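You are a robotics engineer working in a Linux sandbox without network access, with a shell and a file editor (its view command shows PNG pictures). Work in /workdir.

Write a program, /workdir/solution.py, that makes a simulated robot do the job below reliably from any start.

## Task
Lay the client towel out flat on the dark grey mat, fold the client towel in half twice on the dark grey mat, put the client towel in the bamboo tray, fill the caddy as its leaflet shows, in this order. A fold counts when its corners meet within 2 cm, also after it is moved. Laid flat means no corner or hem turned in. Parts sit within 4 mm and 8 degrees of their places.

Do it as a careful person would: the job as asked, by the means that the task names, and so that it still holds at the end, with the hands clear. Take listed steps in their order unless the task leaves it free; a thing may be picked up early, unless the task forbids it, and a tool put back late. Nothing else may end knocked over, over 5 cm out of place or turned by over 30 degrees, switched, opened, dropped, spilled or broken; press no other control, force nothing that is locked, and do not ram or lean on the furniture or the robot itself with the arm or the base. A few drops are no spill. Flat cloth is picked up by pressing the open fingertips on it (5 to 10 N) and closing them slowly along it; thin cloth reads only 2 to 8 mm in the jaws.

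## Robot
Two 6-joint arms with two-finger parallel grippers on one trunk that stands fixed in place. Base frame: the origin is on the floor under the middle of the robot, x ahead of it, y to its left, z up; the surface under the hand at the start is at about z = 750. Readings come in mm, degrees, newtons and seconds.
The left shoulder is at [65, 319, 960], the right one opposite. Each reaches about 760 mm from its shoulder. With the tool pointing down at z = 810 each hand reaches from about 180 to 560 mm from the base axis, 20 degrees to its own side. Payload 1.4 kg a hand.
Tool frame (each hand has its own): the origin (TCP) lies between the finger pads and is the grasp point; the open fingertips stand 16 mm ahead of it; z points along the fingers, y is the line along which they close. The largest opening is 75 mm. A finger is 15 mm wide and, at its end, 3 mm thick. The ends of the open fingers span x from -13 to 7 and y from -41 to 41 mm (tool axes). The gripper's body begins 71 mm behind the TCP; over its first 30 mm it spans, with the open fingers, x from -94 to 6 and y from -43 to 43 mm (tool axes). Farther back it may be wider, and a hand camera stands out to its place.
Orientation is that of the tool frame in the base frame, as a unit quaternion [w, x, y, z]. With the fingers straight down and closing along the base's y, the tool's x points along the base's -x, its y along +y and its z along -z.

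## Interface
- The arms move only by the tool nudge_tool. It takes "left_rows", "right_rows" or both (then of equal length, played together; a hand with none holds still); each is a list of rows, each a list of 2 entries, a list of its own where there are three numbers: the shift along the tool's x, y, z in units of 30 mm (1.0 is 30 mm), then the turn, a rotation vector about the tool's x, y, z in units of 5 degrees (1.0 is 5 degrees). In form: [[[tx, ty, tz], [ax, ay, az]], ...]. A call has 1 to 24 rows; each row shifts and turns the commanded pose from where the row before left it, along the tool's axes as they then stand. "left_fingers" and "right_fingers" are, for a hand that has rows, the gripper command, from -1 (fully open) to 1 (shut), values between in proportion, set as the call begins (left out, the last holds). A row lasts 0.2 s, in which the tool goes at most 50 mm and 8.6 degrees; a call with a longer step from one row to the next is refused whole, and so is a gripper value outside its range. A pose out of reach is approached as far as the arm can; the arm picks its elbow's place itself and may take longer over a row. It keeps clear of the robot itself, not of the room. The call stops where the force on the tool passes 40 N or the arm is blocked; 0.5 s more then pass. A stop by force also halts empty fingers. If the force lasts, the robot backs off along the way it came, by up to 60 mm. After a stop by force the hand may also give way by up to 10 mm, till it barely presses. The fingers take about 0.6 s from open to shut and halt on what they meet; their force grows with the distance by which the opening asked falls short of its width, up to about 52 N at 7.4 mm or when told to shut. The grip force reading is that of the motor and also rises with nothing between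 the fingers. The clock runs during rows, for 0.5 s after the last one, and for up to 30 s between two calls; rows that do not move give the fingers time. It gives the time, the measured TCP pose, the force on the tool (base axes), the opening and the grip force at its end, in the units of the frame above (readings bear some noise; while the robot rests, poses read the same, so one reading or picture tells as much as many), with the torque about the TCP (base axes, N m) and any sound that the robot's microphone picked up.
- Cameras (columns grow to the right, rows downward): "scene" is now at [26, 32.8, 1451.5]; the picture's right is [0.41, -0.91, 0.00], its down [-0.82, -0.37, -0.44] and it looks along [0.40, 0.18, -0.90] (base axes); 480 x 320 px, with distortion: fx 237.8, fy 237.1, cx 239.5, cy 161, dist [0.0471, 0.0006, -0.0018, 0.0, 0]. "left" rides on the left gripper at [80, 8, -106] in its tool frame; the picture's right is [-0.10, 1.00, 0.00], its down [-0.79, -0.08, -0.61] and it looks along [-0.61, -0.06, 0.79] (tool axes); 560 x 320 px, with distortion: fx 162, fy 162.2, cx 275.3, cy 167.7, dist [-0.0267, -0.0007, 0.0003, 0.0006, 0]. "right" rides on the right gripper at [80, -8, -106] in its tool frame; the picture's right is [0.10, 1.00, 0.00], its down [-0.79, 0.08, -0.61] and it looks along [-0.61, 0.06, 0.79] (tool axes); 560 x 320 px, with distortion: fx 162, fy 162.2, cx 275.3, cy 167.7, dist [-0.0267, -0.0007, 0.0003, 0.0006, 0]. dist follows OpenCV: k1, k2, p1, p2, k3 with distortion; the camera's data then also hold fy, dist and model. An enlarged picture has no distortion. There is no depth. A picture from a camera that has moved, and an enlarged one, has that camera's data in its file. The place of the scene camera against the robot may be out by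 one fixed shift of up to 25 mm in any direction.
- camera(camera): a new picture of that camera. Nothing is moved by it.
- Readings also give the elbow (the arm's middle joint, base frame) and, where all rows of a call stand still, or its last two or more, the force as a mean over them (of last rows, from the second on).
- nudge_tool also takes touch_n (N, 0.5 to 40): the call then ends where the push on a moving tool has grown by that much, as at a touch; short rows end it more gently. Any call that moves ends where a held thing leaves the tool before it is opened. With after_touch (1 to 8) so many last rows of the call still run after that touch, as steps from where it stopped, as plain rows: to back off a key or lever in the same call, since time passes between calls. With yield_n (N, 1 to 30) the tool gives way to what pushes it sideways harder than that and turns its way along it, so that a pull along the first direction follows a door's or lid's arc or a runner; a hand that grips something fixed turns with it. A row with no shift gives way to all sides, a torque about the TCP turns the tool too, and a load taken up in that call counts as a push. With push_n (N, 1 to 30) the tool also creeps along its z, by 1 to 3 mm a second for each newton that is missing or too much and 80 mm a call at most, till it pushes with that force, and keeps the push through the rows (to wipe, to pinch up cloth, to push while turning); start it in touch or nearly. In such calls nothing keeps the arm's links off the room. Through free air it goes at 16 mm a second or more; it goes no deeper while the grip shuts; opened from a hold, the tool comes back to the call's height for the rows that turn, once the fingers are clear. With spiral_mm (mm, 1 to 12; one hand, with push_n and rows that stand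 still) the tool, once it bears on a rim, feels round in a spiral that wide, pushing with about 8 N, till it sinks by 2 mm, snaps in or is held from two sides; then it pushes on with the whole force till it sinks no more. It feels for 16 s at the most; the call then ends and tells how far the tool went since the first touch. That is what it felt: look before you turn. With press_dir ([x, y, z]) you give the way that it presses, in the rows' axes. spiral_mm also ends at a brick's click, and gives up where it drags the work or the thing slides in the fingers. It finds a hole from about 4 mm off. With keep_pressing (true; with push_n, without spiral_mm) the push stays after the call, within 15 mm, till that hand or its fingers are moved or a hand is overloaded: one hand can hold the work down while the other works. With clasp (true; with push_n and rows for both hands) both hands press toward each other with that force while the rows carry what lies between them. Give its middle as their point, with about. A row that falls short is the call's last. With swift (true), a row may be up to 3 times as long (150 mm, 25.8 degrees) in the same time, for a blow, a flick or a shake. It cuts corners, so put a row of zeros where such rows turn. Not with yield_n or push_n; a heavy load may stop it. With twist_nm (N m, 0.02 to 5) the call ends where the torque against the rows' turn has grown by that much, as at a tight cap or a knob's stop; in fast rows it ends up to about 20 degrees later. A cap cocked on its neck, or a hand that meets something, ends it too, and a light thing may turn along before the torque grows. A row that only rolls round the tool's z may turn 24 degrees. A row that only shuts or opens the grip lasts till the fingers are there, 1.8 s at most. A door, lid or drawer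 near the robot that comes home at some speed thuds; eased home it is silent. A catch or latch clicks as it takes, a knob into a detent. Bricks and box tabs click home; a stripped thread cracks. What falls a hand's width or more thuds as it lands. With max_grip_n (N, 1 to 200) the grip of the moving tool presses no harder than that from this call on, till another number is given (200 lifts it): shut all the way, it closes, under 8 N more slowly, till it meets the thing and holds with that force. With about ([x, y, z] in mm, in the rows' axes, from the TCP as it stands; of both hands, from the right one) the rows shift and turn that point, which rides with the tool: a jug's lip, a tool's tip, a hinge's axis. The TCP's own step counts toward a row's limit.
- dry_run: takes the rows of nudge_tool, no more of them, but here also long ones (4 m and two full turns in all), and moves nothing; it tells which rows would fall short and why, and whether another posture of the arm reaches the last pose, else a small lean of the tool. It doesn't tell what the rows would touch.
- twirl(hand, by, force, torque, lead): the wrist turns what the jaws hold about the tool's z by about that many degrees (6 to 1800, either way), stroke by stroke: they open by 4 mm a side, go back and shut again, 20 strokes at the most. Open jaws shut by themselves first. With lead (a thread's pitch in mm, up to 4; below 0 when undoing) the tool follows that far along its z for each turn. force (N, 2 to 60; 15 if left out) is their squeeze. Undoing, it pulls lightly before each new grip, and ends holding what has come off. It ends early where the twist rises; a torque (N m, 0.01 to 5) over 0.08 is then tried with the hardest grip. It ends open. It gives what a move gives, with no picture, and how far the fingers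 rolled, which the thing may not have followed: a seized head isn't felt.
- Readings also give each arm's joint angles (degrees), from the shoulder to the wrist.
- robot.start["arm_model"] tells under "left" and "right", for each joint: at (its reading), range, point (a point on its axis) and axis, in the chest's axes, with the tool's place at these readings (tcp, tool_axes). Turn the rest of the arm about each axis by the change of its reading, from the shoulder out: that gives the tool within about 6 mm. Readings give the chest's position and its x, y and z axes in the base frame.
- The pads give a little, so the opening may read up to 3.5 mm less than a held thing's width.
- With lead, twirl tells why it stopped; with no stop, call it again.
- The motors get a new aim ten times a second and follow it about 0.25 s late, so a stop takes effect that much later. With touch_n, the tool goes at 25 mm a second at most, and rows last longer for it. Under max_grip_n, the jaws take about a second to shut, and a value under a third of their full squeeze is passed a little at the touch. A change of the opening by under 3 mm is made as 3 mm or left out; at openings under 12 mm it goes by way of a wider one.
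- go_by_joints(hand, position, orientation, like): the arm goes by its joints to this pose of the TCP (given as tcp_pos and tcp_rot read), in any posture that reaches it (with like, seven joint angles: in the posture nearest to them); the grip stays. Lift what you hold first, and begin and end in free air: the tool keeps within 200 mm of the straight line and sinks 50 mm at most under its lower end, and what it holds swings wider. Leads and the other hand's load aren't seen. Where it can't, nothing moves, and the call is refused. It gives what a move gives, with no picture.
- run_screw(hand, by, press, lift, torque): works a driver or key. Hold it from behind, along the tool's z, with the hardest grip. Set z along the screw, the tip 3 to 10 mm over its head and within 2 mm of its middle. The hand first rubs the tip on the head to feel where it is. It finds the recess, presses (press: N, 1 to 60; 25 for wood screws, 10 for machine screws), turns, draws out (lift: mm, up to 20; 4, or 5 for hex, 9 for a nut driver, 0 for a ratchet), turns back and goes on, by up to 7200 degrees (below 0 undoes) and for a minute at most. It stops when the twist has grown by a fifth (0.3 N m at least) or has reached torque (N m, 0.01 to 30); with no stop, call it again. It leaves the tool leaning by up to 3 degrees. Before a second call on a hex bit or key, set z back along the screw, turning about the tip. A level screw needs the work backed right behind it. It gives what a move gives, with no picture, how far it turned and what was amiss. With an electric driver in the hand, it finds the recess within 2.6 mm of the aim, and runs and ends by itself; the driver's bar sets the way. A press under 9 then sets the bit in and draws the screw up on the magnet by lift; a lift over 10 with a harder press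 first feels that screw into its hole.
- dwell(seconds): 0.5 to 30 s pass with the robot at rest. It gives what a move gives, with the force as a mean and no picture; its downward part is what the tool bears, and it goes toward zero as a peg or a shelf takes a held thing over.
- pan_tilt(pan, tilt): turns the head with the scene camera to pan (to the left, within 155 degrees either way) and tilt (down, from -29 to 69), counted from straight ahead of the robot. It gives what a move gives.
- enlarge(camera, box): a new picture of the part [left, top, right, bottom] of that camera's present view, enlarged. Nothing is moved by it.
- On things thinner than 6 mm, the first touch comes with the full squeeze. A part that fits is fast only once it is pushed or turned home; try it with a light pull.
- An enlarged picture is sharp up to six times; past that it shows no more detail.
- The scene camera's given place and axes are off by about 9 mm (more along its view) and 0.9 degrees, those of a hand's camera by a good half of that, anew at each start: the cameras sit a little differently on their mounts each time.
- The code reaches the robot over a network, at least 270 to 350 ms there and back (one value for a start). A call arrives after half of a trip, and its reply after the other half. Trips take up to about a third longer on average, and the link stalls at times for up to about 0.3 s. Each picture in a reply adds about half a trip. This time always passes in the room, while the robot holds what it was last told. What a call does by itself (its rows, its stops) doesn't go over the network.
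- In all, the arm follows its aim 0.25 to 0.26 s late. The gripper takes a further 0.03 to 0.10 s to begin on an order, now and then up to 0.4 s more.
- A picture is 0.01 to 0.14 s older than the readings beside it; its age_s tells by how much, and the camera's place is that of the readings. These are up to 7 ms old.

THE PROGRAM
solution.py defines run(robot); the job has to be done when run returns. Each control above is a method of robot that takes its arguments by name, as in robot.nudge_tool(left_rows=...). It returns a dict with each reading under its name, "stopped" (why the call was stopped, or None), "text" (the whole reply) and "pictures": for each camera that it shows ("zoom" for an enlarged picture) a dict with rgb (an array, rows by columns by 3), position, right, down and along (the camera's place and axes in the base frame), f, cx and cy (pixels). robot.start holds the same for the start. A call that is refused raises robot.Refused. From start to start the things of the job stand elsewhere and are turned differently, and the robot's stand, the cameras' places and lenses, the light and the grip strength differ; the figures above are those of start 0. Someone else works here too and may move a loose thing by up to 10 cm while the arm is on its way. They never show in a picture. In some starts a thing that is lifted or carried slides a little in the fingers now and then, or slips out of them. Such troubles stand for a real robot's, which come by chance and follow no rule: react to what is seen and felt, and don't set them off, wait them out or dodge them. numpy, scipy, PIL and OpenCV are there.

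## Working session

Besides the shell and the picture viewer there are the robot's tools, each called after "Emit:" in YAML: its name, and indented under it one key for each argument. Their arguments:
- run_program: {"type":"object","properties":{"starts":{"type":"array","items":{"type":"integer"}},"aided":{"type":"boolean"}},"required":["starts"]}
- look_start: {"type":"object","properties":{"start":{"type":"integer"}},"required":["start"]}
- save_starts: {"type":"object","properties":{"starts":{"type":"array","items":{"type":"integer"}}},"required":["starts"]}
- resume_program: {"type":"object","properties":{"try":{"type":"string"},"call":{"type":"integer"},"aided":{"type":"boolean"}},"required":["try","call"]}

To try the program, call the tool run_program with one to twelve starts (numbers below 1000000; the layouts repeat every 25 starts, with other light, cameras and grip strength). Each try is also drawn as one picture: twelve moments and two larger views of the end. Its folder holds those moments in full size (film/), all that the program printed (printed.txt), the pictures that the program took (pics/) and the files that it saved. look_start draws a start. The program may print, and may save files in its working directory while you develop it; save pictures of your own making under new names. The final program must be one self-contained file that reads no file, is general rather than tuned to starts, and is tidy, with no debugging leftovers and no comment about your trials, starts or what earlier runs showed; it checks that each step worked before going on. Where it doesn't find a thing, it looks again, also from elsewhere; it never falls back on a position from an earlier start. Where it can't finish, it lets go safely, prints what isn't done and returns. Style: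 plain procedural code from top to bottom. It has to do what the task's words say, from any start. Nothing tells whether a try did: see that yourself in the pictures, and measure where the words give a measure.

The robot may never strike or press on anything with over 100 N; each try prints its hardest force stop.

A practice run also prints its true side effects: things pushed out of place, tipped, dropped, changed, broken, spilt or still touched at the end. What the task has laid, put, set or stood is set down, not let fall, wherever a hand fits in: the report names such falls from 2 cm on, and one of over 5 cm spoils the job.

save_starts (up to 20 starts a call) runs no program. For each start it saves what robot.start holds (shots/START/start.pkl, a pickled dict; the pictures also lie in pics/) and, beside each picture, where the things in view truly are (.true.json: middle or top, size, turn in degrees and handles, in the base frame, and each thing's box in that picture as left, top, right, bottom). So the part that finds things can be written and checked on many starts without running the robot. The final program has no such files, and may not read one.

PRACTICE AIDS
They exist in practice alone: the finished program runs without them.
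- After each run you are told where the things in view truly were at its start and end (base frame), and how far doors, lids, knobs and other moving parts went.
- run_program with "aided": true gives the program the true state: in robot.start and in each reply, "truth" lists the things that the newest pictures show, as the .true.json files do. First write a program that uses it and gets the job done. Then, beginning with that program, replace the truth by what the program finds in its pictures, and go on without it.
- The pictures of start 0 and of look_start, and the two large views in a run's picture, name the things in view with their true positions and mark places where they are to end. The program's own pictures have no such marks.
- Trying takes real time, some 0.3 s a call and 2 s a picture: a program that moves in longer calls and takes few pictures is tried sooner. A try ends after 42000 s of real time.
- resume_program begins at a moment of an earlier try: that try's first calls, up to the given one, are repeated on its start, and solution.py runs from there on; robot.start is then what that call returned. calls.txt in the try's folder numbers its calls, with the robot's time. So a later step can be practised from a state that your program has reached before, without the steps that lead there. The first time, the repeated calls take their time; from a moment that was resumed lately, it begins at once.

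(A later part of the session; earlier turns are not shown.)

```bash
cd /workdir && cat src/p5_towel.py
```

```text
# ---------------------------------------------------------------- the towel

TOWEL_SIZE = np.array([285.0, 390.0])
INSET = 20.0  # how far inside a corner the cloth is pinched


def towel_outline(view, z):
    """The towel's outline at a height, anticlockwise, with a point every mm."""
    origin = np.array([120, -400])
    ground = at_height(np.stack(np.meshgrid(np.arange(600), np.arange(1050), indexing="ij"), -1) + origin, z)
    mask = has_colour(sample(view["image"], project(view, ground)), "towel").astype(np.uint8)
    mask = biggest_patch(cv2.morphologyEx(mask, cv2.MORPH_OPEN, np.ones((3, 3), np.uint8)))
    if mask.sum() < 5000:
        raise Failed("the towel is not in sight")
    rough = max(cv2.findContours(mask.astype(np.uint8), cv2.RETR_EXTERNAL, cv2.CHAIN_APPROX_NONE)[0], key=len)
    rough = gaussian_filter1d(rough[:, 0, ::-1] + origin + 0.0, 1.5, axis=0, mode="wrap")
    rough = rough if cv2.contourArea(rough.astype(np.float32), True) > 0 else rough[::-1]
    way = np.r_[0, np.cumsum(length(np.diff(rough, axis=0)))]
    return np.stack([np.interp(np.arange(way[-1]), way, values) for values in rough.T], 1)


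def find_tips(outline):
    """The outline's pointed places, each with its angle and the heading from there into the cloth."""
    before, after = (heading((np.roll(outline, shift_by, 0) - outline).T) for shift_by in (35, -35))
    angles = (before - after) % 360
    return [{"at": outline[k], "angle": angles[k], "inward": after[k] + angles[k] / 2}
            for k in np.flatnonzero((angles < 135) & (angles == minimum_filter1d(angles, 61, mode="wrap")))]


def see_towel(tag="", z=TABLE_Z + 4):
    view = look("scene")
    view = zoom(view, at_height(towel_outline(view, z)[::10, None] + 30 * SQUARE, z))
    outline = towel_outline(view, z)
    towel = {"view": view, "outline": outline, "tips": find_tips(outline),
             "share": cv2.contourArea(outline.astype(np.float32)) / TOWEL_SIZE.prod()}
    tw(tag); note("SEEN", towel["share"], [(t["at"].round().astype(int).tolist(), int(t["angle"])) for t in towel["tips"]]); save(tag, view, true_corners() if DEV["truth"] else None)  # dev
    return towel


def hem_share(view, a, b):
    """Along how much of the way from a to b a hem shows, on the table or on top of other cloth."""
    across = direction(heading(b - a) + 90)
    strip = np.linspace(a, b, int(length(b - a) / 2))[:, None] + np.arange(-32, 33)[:, None] * across
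    colours = np.nan_to_num(sample(view["image"], project(view, at_height(strip, TABLE_Z + 6))))
    shade = np.log(colours[..., 1] + 0.05) + has_colour(colours, "towel")
    edge = np.minimum(abs(np.gradient(gaussian_filter1d(shade, 1.5, axis=0), axis=1)) / 0.025, 1)
    total = np.where(abs(np.arange(-32, 33)) < 10, 0.0, -99)
    for row in edge:
        total = row + np.maximum(total, maximum_filter1d(total, 3) - 0.2)
    return total[23:42].max() / len(edge)


def free_hems(towel):
    """Pairs of tips (right, left) with a hem lying free between them, the longest and surest first."""
    found = []
    for a, b in combinations(sorted(towel["tips"], key=lambda tip: length(tip["at"] - [60, -300])), 2):
        share = length(a["at"] - b["at"]) / TOWEL_SIZE[1]
        if 0.45 < share < 1.05:
            oddness = sorted(max(tip["angle"] - 103, 80 - tip["angle"], 0) for tip in (a, b))
            found.append((2 * hem_share(towel["view"], a["at"], b["at"]) + min(share, 0.95) - oddness[0] / 60 - oddness[1] / 300, a, b))
    return sorted(found, key=lambda hem: -hem[0])


def corners_of(outline):
    """The four corners of a towel that lies about square to the robot: near right, far right, far left, near left."""
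    angle = (cv2.minAreaRect(outline.astype(np.float32))[2] + 45) % 90 - 45
    return outline[np.argmax(outline @ direction(angle + np.array([-135, -45, 45, 135])), 0)]


def lies_flat(towel):
    """Whether the towel lies across the mat in its full size, with four square corners and straight hems."""
    corners = corners_of(towel["outline"])
    sides = length(np.roll(corners, -1, 0) - corners)
    square = [any(length(tip["at"] - corner) < 10 and 72 < tip["angle"] < 108 for tip in towel["tips"]) for corner in corners]
    dent = max(abs(cv2.pointPolygonTest(corners.astype(np.float32), point, True)) for point in towel["outline"][::3])
    note("FLAT?", corners.ravel(), sides, square, dent, beyond_edge("mat", MAT_SIZE, corners).max())  # dev
    return all(square) and all(sides > np.tile(TOWEL_SIZE, 2) - 18) and dent < 15 and beyond_edge("mat", MAT_SIZE, corners).max() < 8


def cloth_pose(hand, xy, yaw, width, turns=(0, 180), freedom=90):
    """A free pose in reach with the fingertips on the table at xy, as upright and as near to a wished yaw as can be."""
    tip, points, solids = at_height(xy, TABLE_Z), gripper_points(width), obstacles()
    error = expected_error(hand, eased(hand, leaning_pose(tip, outward(hand, tip), ahead=16)))[0]
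    options = [(abs(extra) + 1.5 * abs(pitch) + 0.1 * abs(wrap(yaw + flip - outward(hand, tip))), yaw + flip + extra, pitch)
               for flip in turns for extra in range(-freedom, freedom + 1, 10) for pitch in range(-20, 46, 5)]
    for _, angle, pitch in sorted(options):
        T = leaning_pose(tip, angle, pitch * direction(angle), 16)
        if all(solve_arm(hand, offset(shifted(T, z * UP), -error))[1] > 6 for z in (-10, 60)) and clearance(apply(T, points), solids) > 6:
            return T
    raise Failed("the %s hand has no room at the towel" % hand)


def pinch(hand, T, width):
    """Press the open fingertips on the cloth and close them along it."""
    travel(hand, shifted(T, 90 * UP), width=75)
    locate_hand([look(hand)])
    move({hand: shifted(T, 22 * UP)}, width=width, soft=True)
    settle([hand], 2)
    move({hand: shifted(T, -12 * UP)}, step=4, touch_n=6)
    shift([hand], 0, hold=3, push_n=7, keep_pressing=True)
    shift([hand], 0, hold=7, width=0, push_n=7, max_grip_n=200)
    note("pinch", hand, T[:3, 3], yaw_and_lean(hand, T), "shut", difference(T, hand_pose(hand))[:3], "w", opening(hand))  # dev
    check_hold([hand])


def holds_cloth(hand):
    return 0.8 < opening(hand) < 25


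def check_hold(hands):
    for hand in hands:
        if not holds_cloth(hand):
            raise Failed("the %s hand has no hold on the towel" % hand)


def take_corner(hand, tip):
    """Pinch the towel just inside a corner. Gives the hand's yaw, counted from the corner's inward heading."""
    T = cloth_pose(hand, tip["at"] + INSET * direction(tip["inward"]), tip["inward"], 70)
    pinch(hand, T, 70)
    return yaw_and_lean(hand, T)[0] - tip["inward"]


def fingertips(hand):
    return apply(hand_pose(hand), [0, 0, 16])


def aloft(hand, xy, height, yaw, lean=(0, 0)):
    """A pose in reach with the fingertips at a height over the table."""
    return eased(hand, leaning_pose(at_height(xy, TABLE_Z + height), outward(hand, xy) + wrap(yaw - outward(hand, xy)), lean, 16))


def let_go(hands, width):
    shift(hands, 0, hold=2, width=width)
    shift(hands, 50 * UP, step=15)


def lay_out(grips, right, left, corner_angle, depth):
    """Lift the towel by two held corners and draw it down on to the table towards the robot, till they lie at right and left.

    It hangs by depth below them; at each of them the cloth lies about corner_angle off the line between the two."""
    ends, along = {"right": np.array(right), "left": np.array(left)}, heading(np.subtract(left, right))
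    last = {hand: yaw_and_lean(hand, cloth_pose(hand, ends[hand], along - 90 - SIDE[hand] * (90 - corner_angle) + grips[hand], 50, [0], 180))
            for hand in SIDE}
    first = {hand: yaw_and_lean(hand, S["goal"][hand]) for hand in SIDE}
    a, b = (fingertips(hand)[:2] for hand in ("right", "left"))
    run_in = min(depth + 80, 650 - max(right[0], left[0]))
    before = np.r_[(a + b) / 2, length(b - a), along + wrap(heading(b - a) - along)]
    after = np.r_[(ends["right"] + ends["left"]) / 2 + [run_in, 0], length(ends["left"] - ends["right"]), along]
    note("lay", before, after, first, last)  # dev
    paths = {hand: [raised(hand, S["goal"][hand], TABLE_Z + 80)] for hand in SIDE}
    for share, height in ((0, 220), (0, depth + 40), (1 / 3, depth + 50), (2 / 3, depth + 50), (1, depth + 30)):
        x, y, span, angle = before + share * (after - before)
        for hand in SIDE:
            yaw = first[hand][0] + share * (last[hand][0] - first[hand][0])
            paths[hand].append(aloft(hand, [x, y] + SIDE[hand] * span / 2 * direction(angle), height, yaw))
    move(paths, step=22, hold=5)
    v = look("scene"); tw("sheet"); save("sheet", zoom(v, [at_height(ends[h] + [run_in, 0], z) for h in SIDE for z in (750, 820 + depth)])); note("F", S["reply"]["left_ft_force"], S["reply"]["right_ft_force"], opening("left"), opening("right"))  # dev
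    check_hold(SIDE)
    way = ((run_in - 20, depth - 55), (depth - 40, depth - 70), (70, 40), (20, 15), (0, 8))
    move({hand: [aloft(hand, ends[hand] + [ahead, 0], height, last[hand][0], last[hand][1:] * (ahead < 100)) for ahead, height in way]
          for hand in SIDE}, step=20)
    let_go(list(SIDE), 50)


def work_edge():
    """The right end of the room that it takes to spread the towel."""
    return min(-50, S["mat"][1] - 290)


def spread_by_diagonal(towel):
    """Hang the towel from one corner, take the lowest corner too and lay it down as a triangle, where a whole hem lies free."""
    middle, y, way = towel["outline"].mean(0), work_edge(), direction(60)
    tips = [tip for tip in towel["tips"] if length(tip["at"] - [60, 300]) < 640]
    if not tips:
        raise Failed("no corner of the towel shows")
    grips = {"left": take_corner("left", max(tips, key=lambda tip: length(tip["at"] - middle) + tip["at"] @ [.5, .15] - tip["angle"]))}
    yaw, foot = yaw_and_lean("left", S["goal"]["left"])[0], np.array([305, y + 30])
    over = np.clip(middle + [60, 0], [330, 0], [480, S["mat"][1]])
    move({"left": [raised("left", S["goal"]["left"], TABLE_Z + 80), aloft("left", over, 300, yaw), aloft("left", over, 510, yaw / 2)]}, step=25)
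    check_hold(["left"])
    move({"left": aloft("left", foot, 510, yaw / 2)}, step=15, hold=5)
    move({"left": [aloft("left", foot + far * way, height, yaw / 2) for far, height in ((0, 460), (220, 300), (390, 220))]}, step=20, hold=2)
    check_hold(["left"])
    grips["right"] = take_corner("right", min(see_towel("tail")["tips"], key=lambda tip: tip["at"] @ way))
    lay_out(grips, (290, y + 10), (255, y + 455), 0, 230)


def spread_by_hem(right, left):
    """Take the towel by the two ends of a hem and lay it out; by a long hem, it comes to lie across the mat."""
    grips = {"right": take_corner("right", right), "left": take_corner("left", left)}
    span = length(fingertips("left") - fingertips("right")) + 3
    if length(left["at"] - right["at"]) > 320:
        y = S["mat"][1] - MAT_SIZE[1] / 2
        y = np.clip(box_around("caddy", 0)[:, 1].min() - TOWEL_SIZE[1] - 15, y + 5, y + 20) + 0.7 * INSET
        lay_out(grips, (240, y), (240, y + max(span, TOWEL_SIZE[1] - 40)), 45, TOWEL_SIZE[0])
    else:
        lay_out(grips, (235, -65), (235, span - 65), 45, TOWEL_SIZE[1])


def put_towel_down():
    """After a mishap: lay down what the hands still hold of the towel."""
    hands = [hand for hand in SIDE if holds_cloth(hand) and fingertips(hand)[2] > TABLE_Z + 40]
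    for hand in SIDE:
        if hand not in hands and S["goal"][hand] is not PARKED[hand]:
            let_go([hand], 50)
            park([hand])
    ends = {"right": (300, work_edge() + 130), "left": (300, work_edge() + 130 + 90 * len(hands) ** 2)}
    if hands:
        move({hand: [aloft(hand, np.add(ends[hand], [ahead, 0]), height, 0) for ahead, height in ((200, 330), (0, 15))] for hand in hands}, step=20)
        let_go(hands, 50)


def spread_towel():
    """Lay the towel out flat on the mat. Gives its corners."""
    hem_failed = False
    for _ in range(10):
        park()
        towel = see_towel("state")
        checkpoint("u%d" % _); assert _ < DEV.get("spreads", 99) or lies_flat(towel)  # dev
        if lies_flat(towel):
            return corners_of(towel["outline"])
        hems = free_hems(towel) if towel["share"] > (0.7 if hem_failed else 0.35) else []
        note("hems", [(round(s, 2), a["at"].round(), b["at"].round()) for s, a, b in hems[:3]])  # dev
        hem_failed = bool(hems) and hems[0][0] > 2
        try:
            if hem_failed:
                spread_by_hem(*hems[0][1:])
            else:
                spread_by_diagonal(towel)
        except Failed as trouble:
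            print("Trying again, because", trouble)
            note("TROUBLE", trouble)  # dev
            put_towel_down()
    raise Failed("the towel does not lie flat")


def slide_tray(place):
    """Take the tray by its right rim and slide it to a place."""
    def grip(at, z):
        return leaning_pose(apply(flat_pose(at, z), [0, 3 - TRAY_SIZE[1] / 2, 0]), at[2], ahead=16)

    S["regions"].pop("tray", None)
    for _ in range(4):
        travel("right", shifted(grip(S["tray"], TABLE_Z + 150), [30, 60, 0]), width=75)
        find_again(look("right"), "tray")
        if length((S["tray"] - place) * [1, 1, 2]) < 15:
            return
        move({"right": [grip(S["tray"], TABLE_Z + z) for z in (60, 30)]}, width=36, soft=True)
        settle(["right"], 2)
        move({"right": grip(S["tray"], TABLE_Z - 12)}, step=4, touch_n=6)
        z = fingertips("right")[2] + 3
        move({"right": grip(S["tray"], z)}, width=0, hold=4, max_grip_n=200)
        note("tray", S["tray"], place, z, opening("right"))  # dev
        if 1 < opening("right") < 15:
            move({"right": grip(place, z)}, step=14, hold=1)
            S["tray"] = np.array(place)
        let_go(["right"], 30)
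    raise Failed("the tray could not be slid")


def make_room():
    """Slide the tray off the mat for the time that the towel is spread."""
    S["tray_home"] = S["tray"]
    slide_tray(S["tray"] - [0, max(0, box_around("tray", 0)[:, 1].max() - work_edge() + 60), 0])
```

```bash
cd /workdir && cat src/p9_main.py dev/hooks.py dev/x6.py dev/build.sh dev/lg.sh dev/seg.sh; head -20 dev/grid.py dev/sv.py
```

```text
# ---------------------------------------------------------------- the job

def begin(robot):
    S.clear()
    S.update(robot=robot, reply=robot.start, white={}, scene_fix=np.eye(4), error_fit={}, parts={}, placed=set(), held=None, heap=None)
    for key in ("sightings", "given_mount", "mount", "aim", "goal", "trim", "adrift"):
        S[key] = {}
    for hand in SIDE:
        S["aim"][hand] = S["goal"][hand] = read_pose(hand)
        S["mount"][hand] = S["given_mount"][hand] = np.linalg.inv(read_pose(hand)) @ given_pose(robot.start["pictures"][hand])
        S["sightings"][hand], S["trim"][hand], S["adrift"][hand] = [], np.zeros(6), True


def get_bearings():
    survey_table()
    y = S["mat"][1]
    calibrate_hand("left", [(300, y + 50, 920, 0, 0), (380, y + 300, 930, 35, 0), (480, y, 900, 0, 15),
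                            (380, y + 80, 900, -70, 0), (380, y - 80, 900, 60, 0)])
    park()
    calibrate_hand("right", [(300, -20, 920, 20, 0), (280, 110, 900, 20, 10), (330, 130, 900, 90, 25)])
    park()

# ================================================================ dev hooks
import pickle, time, os, traceback
np.set_printoptions(precision=1, suppress=True, linewidth=200, legacy='1.25')
DEV = dict(calls=0, truth={}, t0=time.time())
def note(*a):
    a = [round(float(x), 2) if isinstance(x, (float, np.floating)) else x for x in a]
    with open('log.txt', 'a') as f: print('%d|%.0fs' % (DEV['calls'], S['reply']['time']), *a, file=f)
    if a and isinstance(a[0], str) and a[0] == 'TROUBLE':
        DEV['troubles'] = DEV.get('troubles', 0) + 1
        if DEV['troubles'] > DEV.get('limit', 5): raise RuntimeError('too many troubles')
def record(control, arguments, reply):
    DEV['calls'] += 1
    for t in reply.get('truth') or []: DEV['truth'][t['name']] = t
    extra = [l for l in reply['text'].split('\n') if l and not l.startswith(('time', 'left', 'right', 'chest', 'head', 'stopped', 'stops so', 'scene', 'zoom', 'picture'))]
    if control not in ('camera', 'enlarge') and extra: note('TEXT', control, str(extra)[:300])
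    if reply.get('stopped') and 'as much as was asked' not in reply['stopped']: note('STOP', reply['stopped'][:200])
def keep(view):
    os.makedirs('v', exist_ok=True)
    view['id'] = DEV['calls']
    pickle.dump(dict(view={k: v for k, v in view.items() if k not in ('image', 'bare')}, truth=DEV['truth'], S=small_state()), open('v/%d.pkl' % DEV['calls'], 'wb'))
def small_state():
    s = {k: v for k, v in S.items() if k not in ('robot', 'error_fit')}
    s['reply'] = {k: v for k, v in S['reply'].items() if k != 'pictures'}
    return s
def checkpoint(name):
    act('dwell', seconds=0.5)
    pickle.dump((small_state(), S['error_fit'], DEV), open('cp_%s.pkl' % name, 'wb')); note('CHECKPOINT', name, 'wall', int(time.time() - DEV['t0']))
def restore(robot, name):
    import glob
    best = None
    for f in glob.glob('/workdir/runs/*/cp_%s.pkl' % name):
        s, fit, d = pickle.load(open(f, 'rb'))
        e = sum(np.abs(np.subtract(s['reply'][k], robot.start[k])).sum() for k in ('left_tcp_pos', 'right_tcp_pos', 'time'))
        if best is None or e < best[0]: best = e, s, fit, d, f
    S.update(best[1], robot=robot, error_fit=best[2], reply=robot.start); DEV.update(best[3], t0=time.time()); note('restored', best[4], best[0])
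def true_frame():
    return flat_pose(S['mat'], 0) @ np.linalg.inv(flat_pose(DEV['truth']['dark grey mat']['top'][:2] + [0], 0))
def true_corners():
    return apply(true_frame(), DEV['truth']['client towel']['own_corners'])
def tw(tag):
    if 'client towel' in DEV['truth']:
        C = true_corners()
        note('TOWEL', tag, C.round().astype(int).tolist(), 'open', DEV['truth']['client towel']['lies_open'], 'top', DEV['truth']['client towel']['top_z'], 'sides', length((C - np.roll(C, -1, 0))[:, :2]).round())
def save(tag, view, pts=None):
    m = np.ascontiguousarray(view['rgb'][..., ::-1])
    if pts is not None:
        for k, u in enumerate(project(view, at_height(np.reshape(pts, (-1, np.shape(pts)[-1])), 753) if np.shape(pts)[-1] == 2 else np.reshape(pts, (-1, 3)))):
            cv2.circle(m, (int(u[0]), int(u[1])), 2, (0, 0, 255))
    cv2.imwrite('s_%03d_%s.png' % (DEV['calls'], tag), m)
TN = {'base coat': 'base coat bottle', 'cherry polish': 'cherry polish bottle', 'top coat': 'top coat bottle', 'nail prep': 'nail prep bottle', 'brush': 'nail dusting brush', 'hand cream': 'hand cream tube', 'oil': 'small oil bottle'}
def tp(tag, name, T, score=0):
    m = apply(T, UP * height_of(name) / 2); t = DEV['truth'].get(TN[name])
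    note(tag, name, score, m, 'tilt %.1f yaw %.0f' % (np.degrees(np.arccos(min(1, T[2, 2]))), heading(T[:3, 2])), *(['| err', m - apply(true_frame(), t['centre']), t['tilt']] if t else []))
def save_part(tag, view, name, T):
    save(tag, view, apply(T, silhouette(name, apply(np.linalg.inv(T), view["pose"][:3, 3]))[0][::8]))
def result(name):
    t = DEV['truth']
    if t:
        act('camera', camera='left'); c = t['manicure caddy']
        note('RESULT', name, np.array(t[TN[name]]['centre']) - apply(flat_pose(c['centre'][:2] + [S['caddy'][2]], 0), at_height(HOLES[PARTS[name][3]], 0)) - UP * height_of(name) / 2, t[TN[name]]['tilt'], c['centre'])
def true_miss():
    t = DEV['truth']; name = DEV.get('part')
    if not t or not name or S.get('held') is None: return ''
    return '| true %s %s' % (np.array(t[TN[name]]['centre']) - apply(flat_pose(t['manicure caddy']['centre'][:2] + [S['caddy'][2]], HOLE_Z), at_height(HOLES[PARTS[name][3]], 0)) - (hand_pose('left') @ S['held'])[:3, 2] * height_of(name) / 2, t[TN[name]]['tilt'])
def restore_view(robot, run, i):
    d = pickle.load(open('/workdir/runs/%s/v/%d.pkl' % (run, i), 'rb'))
    S.update(dict(placed=set(), held=None, parts={}, heap=None)); S.update(d['S'], robot=robot, error_fit={}); DEV.update(calls=i, truth=d['truth'])
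    for h in SIDE:
        if S['sightings'][h]:
            last = S['sightings'][h]; K = np.block([[wa @ error_covariance(a, b) @ wb.T for b, wb, _ in last] for a, wa, _ in last])
            S['error_fit'][h] = np.linalg.inv(K + np.eye(len(K))), np.concatenate([v for _, _, v in last])

def run(robot):
    begin(robot); DEV.update(limit=3, spreads=4)
    try:
        get_bearings(); clear_mat(); make_room(); spread_towel(); note('DONE')
    except Exception:
        note(traceback.format_exc()[-600:])
#!/bin/bash
# usage: dev/build.sh experiment.py
cd /workdir; cat src/p*.py dev/hooks.py "$@" > solution.py; python3 -m py_compile solution.py
#!/bin/bash
# usage: lg.sh RUN [grep-pattern to keep]
cd /workdir; for d in $(ls -d runs/$(printf %03d $1)_* | sort -V); do echo == $d; grep -v "locate \|mount \|survey \| scene \|s area\|^    \|^$" $d/log.txt | grep -- "${2:-.}" | cut -c1-${3:-220}; done
#!/bin/bash
# usage: seg.sh 22_13 from to [exclude]
cd /workdir; d=runs/$(printf %03d ${1%_*})_start${1#*_}; echo == $d; awk -F'|' "(\$1>=$2 && \$1<=$3)" $d/log.txt | grep -v "locate\|swinging\|hole scene\|rough\|${4:-xxxx}" | sed 's/  */ /g; s/\[ /[/g' | cut -c1-170
==> dev/grid.py <==
import sys,glob,cv2,numpy as np,os
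run=int(sys.argv[1]); sc=float(sys.argv[2]); tags=sys.argv[3].split(','); skip=int(sys.argv[4]) if len(sys.argv)>4 else 0
if os.path.exists('my/a.png'): os.remove('my/a.png')
R=[]
for d in sorted(glob.glob('runs/%03d_*'%run),key=lambda d:int(d.split('start')[1])):
    if len(sys.argv)>5 and d.split('start')[1] not in sys.argv[5].split(','): continue
    F=sorted((f for f in glob.glob(d+'/s_*.png') if os.path.basename(f).split('_',2)[2][:-4] in tags),key=lambda f:int(os.path.basename(f).split('_')[1]))[skip:]; row=[]
    for f in F:
        m=cv2.resize(cv2.imread(f),(int(480*sc),int(320*sc)),interpolation=cv2.INTER_AREA); cv2.putText(m,d.split('start')[1]+' '+os.path.basename(f)[2:-4],(2,11),0,.4,(0,0,255)); row.append(m)
    if row: R.append(row)
n=max(map(len,R)); Z=R[0][0]*0; R=[np.hstack(r+[Z]*(n-len(r))) for r in R]
k=max(1,1900//R[0].shape[1]); k=min(k,len(R)); R+=[R[0]*0]*(-len(R)%k)
cv2.imwrite('my/a.png',np.vstack([np.hstack(R[i:i+k]) for i in range(0,len(R),k)]))

==> dev/sv.py <==
exec(open('/workdir/dev/off.py').read())
IM=[]
for a in sys.argv[2:]:
    if '_' in a: r=a; continue
    m=bgr(pickle.load(open(rdir(r)+'/v/%s.pkl'%a,'rb'))['view']); cv2.putText(m,r+' '+a,(3,12),0,.45,(0,0,255)); IM.append(m)
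sheet(IM,int(sys.argv[1]))
```

```bash
cd /workdir && dev/lg.sh 24 "SEEN\|FLAT\|hems\|TROUBLE\|TOWEL state\|pinch" 230
```

```text
== runs/024_start7
83|164s TOWEL state [[174, 132, 753], [316, 171, 753], [430, 184, 753], [183, 145, 789]] open 0.19 top 847.0 sides [148. 115. 249.  16.]
83|164s SEEN 0.19 [([172, 135], 86), ([250, 97], 129), ([428, 180], 106), ([396, 228], 78)]
84|166s FLAT? [173.7 131.3 414.7 151.  404.  224.5 192.9 198.6] [241.8  74.3 212.7  70. ] [True, False, True, False] 40.43 -0.99
84|166s hems []
92|185s pinch left [389. 209. 766.] [70.4  0.   0. ] shut [-1.3  0.   1.5] w 3.8
98|203s SEEN 0.35 [([328, 79], 124), ([378, 47], 94), ([703, 365], 123), ([718, 439], 66), ([327, 209], 121)]
108|227s pinch right [372.5  65.  765.9] [107.4  -1.5   4.8] shut [-2.  -0.5  1.3] w 4.0
123|259s TOWEL state [[288, -64, 770], [427, 277, 753], [185, 334, 784], [438, 76, 753]] open 0.53 top 784.0 sides [369. 249. 361. 205.]
123|259s SEEN 0.55 [([292, -64], 53), ([469, 95], 95), ([427, 277], 101), ([235, 386], 121), ([187, 332], 114)]
124|261s FLAT? [291.7 -63.6 468.2  93.6 424.1 279.7 191.2 349.7] [236.3 191.2 243.1 425.3] [False, True, True, False] 49.84 59.23
124|261s hems [(2.75, array([292., -64.]), array([427., 277.])), (2.49, array([427., 277.]), array([235., 386.])), (2.43, array([292., -64.]), array([469.,  95.]))]
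132|280s pinch right [291.8 -43.6 766. ] [89.8  0.   0. ] shut [0.6 0.3 1.6] w 5.5
140|299s pinch left [407.8 269.9 766. ] [19.8  0.   0. ] shut [1.  0.2 1.6] w 3.5
156|332s TOWEL state [[234, 11, 772], [207, 370, 754], [490, 406, 753], [500, 13, 753]] open 0.88 top 778.0 sides [361. 286. 393. 266.]
156|332s SEEN 0.93 [([239, 11], 54), ([500, 14], 100), ([491, 406], 101), ([207, 369], 86)]
157|335s FLAT? [238.2  11.6 500.5  15.1 491.3 405.4 207.7 370.3] [262.4 390.5 285.8 360. ] [False, True, True, True] 29.35 -15.77
157|335s hems [(2.86, array([500.,  14.]), array([491., 406.])), (2.77, array([239.,  11.]), array([207., 369.])), (2.73, array([207., 369.]), array([491., 406.]))]
167|357s pinch right [488.3  26.3 765.5] [-83.3  -1.8  14.9] shut [-6.  11.3  6.2] w 4.0
177|382s pinch left [479.4 389.5 766. ] [56.  0.  0.] shut [-1.1  0.7  1.7] w 4.2
195|424s TOWEL state [[473, 140, 761], [486, 379, 754], [195, 368, 753], [197, 57, 782]] open 0.83 top 782.0 sides [240. 292. 311. 288.]
195|424s SEEN 0.88 [([206, 27], 88), ([507, 69], 93), ([488, 380], 95), ([195, 368], 88)]
196|426s FLAT? [205.9  26.8 506.6  68.9 488.1 379.7 194.5 367.3] [303.7 311.4 293.8 340.6] [True, True, True, True] 5.84 -25.92
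196|426s hems [(2.87, array([206.,  27.]), array([195., 368.])), (2.8, array([507.,  69.]), array([488., 380.])), (2.78, array([206.,  27.]), array([507.,  69.]))]
204|444s pinch right [224.5  41.8 765. ] [ -1.  -20.    0.4] shut [-10.8   8.9   6.4] w 8.0
204|444s TROUBLE the left hand has no room at the towel
214|458s TOWEL state [[460, 134, 760], [482, 370, 755], [185, 355, 753], [198, 17, 792]] open 0.84 top 792.0 sides [237. 297. 338. 287.]
214|458s SEEN 0.89 [([198, 8], 87), ([490, 61], 95), ([483, 372], 94), ([185, 354], 92)]
215|461s FLAT? [198.3   7.6 489.7  61.1 483.6 371.6 185.1 354.4] [296.3 310.6 299.  347. ] [True, True, True, True] 6.22 -13.61
== runs/024_start9
76|154s TOWEL state [[236, 95, 753], [331, 192, 753], [437, 237, 753], [221, 113, 773]] open 0.18 top 845.0 sides [136. 115. 249.  23.]
76|154s SEEN 0.19 [([209, 99], 95), ([296, 86], 130), ([437, 235], 110), ([389, 272], 83), ([211, 171], 116)]
77|156s FLAT? [208.7  99.2 437.4 212.2 398.5 271.7 206.3 160.9] [255.1  71.1 221.8  61.7] [True, False, True, False] 50.41 -8.34
77|156s hems []
84|174s pinch left [419.4 225.  766. ] [29.  0.  0.] shut [-9.   4.4  4.7] w 4.5
90|192s SEEN 0.42 [([332, -30], 97), ([719, 309], 53), ([359, 190], 104), ([300, 69], 129)]
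97|213s pinch right [340.9 -12.4 766. ] [63.1  0.   0. ] shut [-0.2 -2.3  1.1] w 5.6
113|247s TOWEL state [[301, -146, 779], [467, 163, 759], [240, 339, 756], [477, 76, 753]] open 0.52 top 781.0 sides [351. 287. 354. 283.]
113|247s SEEN 0.54 [([313, -151], 29), ([477, 76], 100), ([470, 163], 98), ([241, 340], 87)]
114|250s FLAT? [ 309.6 -150.9  472.2   65.8  244.4  339.2  219.8  312.2] [270.9 355.8  36.5 471.7] [False, False, True, False] 61.62 66.92
114|250s hems [(2.74, array([470., 163.]), array([241., 340.])), (2.58, array([ 313., -151.]), array([470., 163.])), (2.47, array([ 313., -151.]), array([477.,  76.]))]
121|267s pinch right [440.9 158.9 763.1] [ 8.9 34.6  5.4] shut [5.9 1.4 3.2] w 2.8
129|289s pinch left [243. 320. 766.] [-83.   0.   0.] shut [ 1.   1.6 -0.3] w 3.8
146|329s TOWEL state [[583, -58, 753], [194, -66, 761], [280, 161, 758], [561, 238, 753]] open 0.92 top 782.0 sides [389. 243. 291. 297.]
146|329s SEEN 0.97 [([202, -67], 97), ([582, -57], 102), ([561, 239], 101), ([237, 198], 118)]
147|332s FLAT? [202.  -66.6 582.3 -57.3 563.  237.6 235.8 197.2] [380.4 295.6 329.7 265.9] [True, True, True, False] 25.48 -3.95
147|332s hems [(2.94, array([202., -67.]), array([582., -57.])), (2.78, array([237., 198.]), array([561., 239.])), (2.75, array([582., -57.]), array([561., 239.]))]
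154|345s pinch right [219.4 -48.1 765. ] [ 54.6 -11.6 -16.3] shut [-3.3 -7.6 33. ] w 0.0
154|345s TROUBLE the right hand has no hold on the towel
164|359s TOWEL state [[583, -58, 753], [194, -66, 761], [280, 161, 758], [561, 238, 753]] open 0.92 top 782.0 sides [389. 243. 291. 297.]
164|359s SEEN 0.97 [([202, -67], 97), ([582, -58], 102), ([562, 238], 100), ([237, 198], 118)]
165|361s FLAT? [202.  -66.6 582.3 -57.3 562.8 237.8 235.4 197.1] [380.4 295.8 329.9 265.7] [True, True, True, False] 25.12 -3.95
165|361s hems [(2.94, array([202., -67.]), array([582., -58.])), (2.78, array([237., 198.]), array([562., 238.])), (2.75, array([582., -58.]), array([562., 238.]))]
171|373s pinch right [219.4 -48.1 765. ] [ 54.6 -11.6 -16.3] shut [-3.1 -8.6 36.4] w 0.0
171|373s TROUBLE the right hand has no hold on the towel
181|387s TOWEL state [[583, -58, 753], [194, -66, 761], [280, 161, 758], [561, 238, 753]] open 0.92 top 782.0 sides [389. 243. 291. 297.]
181|387s SEEN 0.97 [([202, -67], 97), ([582, -58], 102), ([561, 239], 100), ([237, 198], 118)]
182|390s FLAT? [202.  -66.6 581.5 -58.1 562.9 237.8 235.6 197. ] [379.7 296.4 329.8 265.7] [True, True, True, False] 25.41 -3.95
== runs/024_start11
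73|149s TOWEL state [[241, 213, 753], [360, 285, 753], [483, 324, 753], [244, 223, 786]] open 0.25 top 816.0 sides [140. 129. 259.  11.]
73|149s SEEN 0.26 [([229, 217], 87), ([415, 179], 112), ([466, 253], 103), ([458, 280], 48), ([483, 324], 89), ([433, 356], 99), ([240, 296], 120)]
74|152s FLAT? [229.7 216.4 463.6 248.7 441.6 354.4 232.8 288. ] [236.1 107.9 219.   71.7] [True, True, True, False] 65.44 -38.98
74|152s hems []
83|172s pinch left [464.  316.5 766. ] [21.9  0.   0. ] shut [-1.2 -0.2  0.8] w 4.2
90|191s SEEN 0.6 [([296, 25], 96), ([719, 440], 57), ([668, 454], 120)]
98|214s pinch right [309.4  39.6 766. ] [48.1  0.   0. ] shut [-1.2 -1.6  1. ] w 5.8
114|248s TOWEL state [[281, -61, 763], [479, 275, 755], [243, 423, 764], [506, 128, 753]] open 0.58 top 768.0 sides [390. 278. 395. 294.]
114|248s SEEN 0.59 [([285, -60], 50), ([506, 128], 99), ([480, 276], 100), ([246, 427], 55)]
115|250s FLAT? [284.6 -59.8 502.7 121.8 477.4 279.3 244.1 425.4] [283.8 159.5 275.2 486.9] [False, True, True, False] 37.87 112.58
115|250s hems [(2.81, array([506., 128.]), array([246., 427.])), (2.64, array([285., -60.]), array([506., 128.])), (2.58, array([480., 276.]), array([246., 427.]))]
126|276s pinch right [475.7 128.3 762.3] [ 5.9 39.8  4.1] shut [8.4 3.3 3.6] w 4.0
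133|292s pinch left [253.5 408.2 766. ] [113.1   0.    0. ] shut [ 1.6 -0.7  1.5] w 3.8
149|326s TOWEL state [[510, 69, 753], [497, 464, 755], [210, 457, 754], [223, 81, 766]] open 0.96 top 771.0 sides [396. 287. 377. 287.]
149|326s SEEN 1.03 [([224, 83], 102), ([511, 70], 96), ([500, 466], 100), ([211, 457], 79)]
150|329s FLAT? [224.3  82.6 511.8  71.1 499.6 465.8 210.8 457.1] [287.7 394.9 288.9 374.8] [True, True, True, True] 13.18 -15.87
== runs/024_start12
69|143s TROUBLE the base coat is not where it was
100|226s TROUBLE the base coat is not where it was
131|306s TROUBLE the base coat is not where it was
175|408s TOWEL state [[275, 136, 753], [394, 207, 753], [505, 233, 753], [269, 159, 783]] open 0.18 top 849.0 sides [139. 114. 247.  24.]
175|408s SEEN 0.19 [([258, 144], 91), ([347, 111], 129), ([496, 190], 133), ([483, 247], 39), ([468, 269], 59), ([275, 218], 119)]
176|410s FLAT? [262.7 141.  496.1 190.5 467.8 269.3 266.6 208.7] [238.6  83.7 210.1  67.8] [True, False, False, False] 46.96 -69.55
176|410s hems []
185|433s pinch left [489.1 227.8 766. ] [-73.2   0.    0. ] shut [-6.4  1.   9.9] w 4.2
191|451s SEEN 0.77 [([340, 15], 96), ([719, 390], 120), ([712, 448], 91)]
201|477s pinch right [354.1  29.5 766. ] [44.5  0.   0. ] shut [-0.7  3.8  1.2] w 6.6
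218|515s TOWEL state [[288, -41, 754], [435, 300, 754], [246, 437, 753], [493, 166, 753]] open 0.6 top 781.0 sides [372. 233. 366. 291.]
218|515s SEEN 0.62 [([288, -39], 84), ([492, 166], 99), ([434, 300], 102), ([214, 432], 94)]
219|518s FLAT? [285.8 -38.6 489.4 161.7 432.  303.6 213.3 431.6] [285.6 153.1 253.4 475.7] [True, True, True, True] 32.66 52.37
219|518s hems [(2.79, array([492., 166.]), array([214., 432.])), (2.74, array([288., -39.]), array([492., 166.])), (2.56, array([434., 300.]), array([214., 432.]))]
228|537s pinch right [460.6 165.2 761.3] [ 8.1 44.6  6.3] shut [11.2  3.4  4. ] w 2.7
236|557s pinch left [229.  419.1 766. ] [-41.2   0.    0. ] shut [-0.5  0.8  3. ] w 9.3
253|594s TOWEL state [[514, 53, 753], [462, 445, 754], [226, 407, 784], [223, 50, 763]] open 0.92 top 784.0 sides [395. 240. 357. 291.]
253|594s SEEN 0.98 [([224, 50], 96), ([515, 54], 97), ([463, 446], 101), ([221, 424], 86)]
254|597s FLAT? [223.5  50.1 514.5  53.9 463.6 445.  217.6 420.5] [291.  394.4 247.1 370.5] [True, True, True, True] 20.56 -19.64
254|597s hems [(2.9, array([224.,  50.]), array([221., 424.])), (2.89, array([515.,  54.]), array([463., 446.])), (2.75, array([224.,  50.]), array([515.,  54.]))]
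261|618s pinch right [237.   64.9 766. ] [67.8  0.   0. ] shut [ 4.5 -4.7  4.1] w 3.3
269|635s pinch left [230.7 404.8 765.9] [-63.8  -2.2   4.5] shut [ 1.6  0.3 27.8] w 0.0
269|635s TROUBLE the left hand has no hold on the towel
== runs/024_start16
79|166s TOWEL state [[302, 111, 753], [402, 158, 753], [528, 239, 753], [300, 119, 766]] open 0.2 top 849.0 sides [110. 149. 258.   9.]
79|166s SEEN 0.21 [([272, 122], 98), ([539, 234], 77), ([476, 270], 81), ([292, 191], 116)]
80|169s FLAT? [285.9 114.4 538.5 231.5 484.4 269.4 282.5 177.3] [278.4  66.1 221.9  63. ] [False, True, True, False] 64.5 -55.1
80|169s hems []
91|191s pinch left [519.8 227.6 766. ] [20.  0.  0.] shut [1.2 0.5 0.5] w 2.1
97|210s SEEN 0.6 [([247, 67], 97), ([535, 130], 104), ([719, 438], 47), ([654, 435], 129)]
104|228s pinch right [261.1  81.1 766. ] [46.6  0.   0. ] shut [ 0.6 -1.6 -0.7] w 3.4
119|260s TOWEL state [[274, -53, 765], [510, 249, 753], [281, 423, 757], [509, 118, 753]] open 0.58 top 772.0 sides [383. 288. 381. 291.]
119|260s SEEN 0.6 [([278, -53], 57), ([509, 118], 102), ([510, 249], 101), ([281, 424], 63)]
120|263s FLAT? [277.  -52.6 505.7 112.7 507.6 253.1 279.3 422.7] [282.2 140.4 284.4 475.3] [False, True, True, False] 35.49 75.65
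120|263s hems [(2.77, array([509., 118.]), array([281., 424.])), (2.68, array([510., 249.]), array([281., 424.])), (2.65, array([278., -53.]), array([509., 118.]))]
129|283s pinch right [479.  122.5 762.3] [-9.2 39.5 -6.4] shut [ 5.9 -0.3  2.3] w 3.4
137|304s pinch left [288.7 405.6 766. ] [-66.7   0.    0. ] shut [0.4 0.7 0.8] w 2.9
154|341s TOWEL state [[453, -13, 753], [510, 380, 753], [224, 416, 753], [166, 41, 763]] open 0.99 top 765.0 sides [397. 289. 379. 292.]
154|341s SEEN 1.01 [([203, 31], 104), ([452, -11], 100), ([512, 380], 102), ([223, 417], 88)]
155|344s FLAT? [203.4  31.4 452.7 -10.5 511.6 380.3 223.4 416.7] [252.8 395.1 290.4 385.8] [True, True, True, True] 14.21 30.49
155|344s hems [(2.93, array([203.,  31.]), array([223., 417.])), (2.92, array([452., -11.]), array([512., 380.])), (2.74, array([223., 417.]), array([512., 380.]))]
162|361s pinch right [222.2  48.5 765. ] [ 50.1 -12.8 -15.3] shut [ -7.9 -11.6   4.6] w 4.8
170|382s pinch left [235.7 400.9 766. ] [-52.1   0.    0. ] shut [-6.5 -1.5  4. ] w 3.4
187|419s TOWEL state [[406, -34, 753], [507, 348, 753], [224, 413, 759], [162, 29, 753]] open 0.93 top 783.0 sides [395. 290. 389. 252.]
187|419s SEEN 0.94 [([203, 23], 96), ([405, -32], 99), ([507, 350], 100), ([224, 414], 87)]
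188|422s FLAT? [202.6  23.2 405.  -31.7 506.7 349.6 225.9 415.1] [209.8 394.6 288.3 392.6] [True, True, True, True] 19.46 52.54
188|422s hems [(2.92, array([203.,  23.]), array([224., 414.])), (2.9, array([405., -32.]), array([507., 350.])), (2.74, array([224., 414.]), array([507., 350.]))]
197|443s pinch right [221.2  40.5 765. ] [ 50.9 -12.6 -15.5] shut [ -8.2 -13.4   7.7] w 4.5
205|462s pinch left [235.3 397.  766. ] [-57.1   0.    0. ] shut [ 1.5  1.7 23.6] w 0.0
205|462s TROUBLE the left hand has no hold on the towel
218|485s TOWEL state [[391, -46, 753], [499, 330, 753], [208, 377, 759], [153, 9, 759]] open 0.91 top 774.0 sides [392. 295. 372. 244.]
218|485s SEEN 0.9 [([202, 1], 104), ([389, -45], 99), ([500, 331], 100), ([210, 379], 91)]
219|488s FLAT? [201.9   2.1 390.  -44.3 499.9 331.3 209.6 378.6] [193.8 391.4 294.2 376.5] [True, True, True, True] 16.39 65.42
== runs/024_start20
81|154s TOWEL state [[292, 104, 753], [400, 188, 753], [509, 229, 753], [286, 114, 779]] open 0.19 top 847.0 sides [136. 117. 251.  12.]
81|154s SEEN 0.2 [([267, 113], 94), ([373, 89], 130), ([504, 178], 119), ([490, 240], 32), ([469, 263], 80), ([279, 185], 116)]
82|157s FLAT? [274.  109.4 504.6 179.5 469.6 262.8 270.5 172.3] [241.   90.4 218.7  63. ] [True, False, True, False] 48.22 -69.43
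82|157s hems []
93|183s pinch left [494.7 220.1 766. ] [-77.4   0.    0. ] shut [-9.3  3.7  9.4] w 5.1
99|202s SEEN 0.6 [([399, 1], 84), ([719, 395], 99), ([709, 441], 57)]
109|229s pinch right [391.2  19.7 766. ] [112.2   0.    0. ] shut [-1.5 -2.1  0.7] w 5.9
126|267s TOWEL state [[277, -52, 753], [409, 291, 753], [242, 425, 753], [499, 134, 753]] open 0.6 top 776.0 sides [367. 214. 388. 289.]
126|267s SEEN 0.63 [([277, -51], 81), ([499, 134], 101), ([407, 293], 124), ([239, 435], 94)]
127|270s FLAT? [275.9 -50.2 497.3 131.5 242.6 433.7 213.3 414.2] [286.4 395.2  35.2 468.6] [True, True, True, False] 34.92 48.35
127|270s hems [(2.87, array([499., 134.]), array([239., 435.])), (2.74, array([277., -51.]), array([499., 134.])), (2.46, array([407., 293.]), array([239., 435.]))]
135|292s pinch right [468.9 134.4 762.3] [12.7 39.   8.8] shut [23.5 14.4  4.6] w 5.1
142|308s pinch left [237.6 414.6 766. ] [86.4  0.   0. ] shut [ 6.4 -1.   3. ] w 2.4
158|341s TOWEL state [[477, 34, 753], [455, 428, 753], [319, 411, 759], [253, 38, 763]] open 0.75 top 781.0 sides [395. 137. 379. 223.]
158|341s SEEN 0.79 [([222, 50], 95), ([477, 35], 97), ([455, 429], 100), ([249, 414], 93)]
159|344s FLAT? [222.2  49.4 477.2  34.8 455.3 428.8 249.1 414. ] [255.4 394.6 206.8 365.5] [True, True, True, True] 40.19 -33.08
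159|344s hems [(2.9, array([477.,  35.]), array([455., 429.])), (2.77, array([222.,  50.]), array([249., 414.])), (2.64, array([222.,  50.]), array([477.,  35.]))]
166|364s pinch right [464.7  47.  765.8] [-67.5  -3.8   9.2] shut [-5.9  7.   2.8] w 5.4
176|389s pinch left [443.9 412.4 766. ] [55.  0.  0.] shut [-0.5  0.6  1. ] w 4.1
194|431s TOWEL state [[226, -10, 753], [194, 376, 755], [489, 396, 753], [486, 2, 753]] open 0.96 top 779.0 sides [387. 296. 394. 260.]
194|431s SEEN 1.02 [([228, -8], 96), ([487, 4], 103), ([489, 396], 99), ([195, 377], 92)]
195|434s FLAT? [226.9  -7.1 487.9   5.2 489.  396.4 194.6 377. ] [261.3 391.2 295.  385.5] [True, True, True, True] 21.6 4.45
195|434s hems [(2.95, array([228.,  -8.]), array([195., 377.])), (2.89, array([487.,   4.]), array([489., 396.])), (2.76, array([195., 377.]), array([489., 396.]))]
202|454s pinch right [239.2   8.7 766. ] [65.  0.  0.] shut [ 0.3 -0.2 -0.5] w 7.3
202|454s TROUBLE the left hand has no room at the towel
212|469s TOWEL state [[216, -9, 753], [192, 372, 755], [489, 396, 753], [491, 0, 753]] open 0.96 top 765.0 sides [381. 299. 396. 275.]
212|469s SEEN 1.02 [([218, -7], 76), ([491, 3], 103), ([489, 396], 97), ([192, 372], 94)]
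213|471s FLAT? [218.   -7.2 491.9   4.2 489.5 396.1 191.8 372.3] [274.1 391.9 298.6 380.4] [True, True, True, True] 17.32 4.41
```

```bash
cd /workdir && python3 dev/grid.py 24 0.75 state 1
```

```text
(no output)
```

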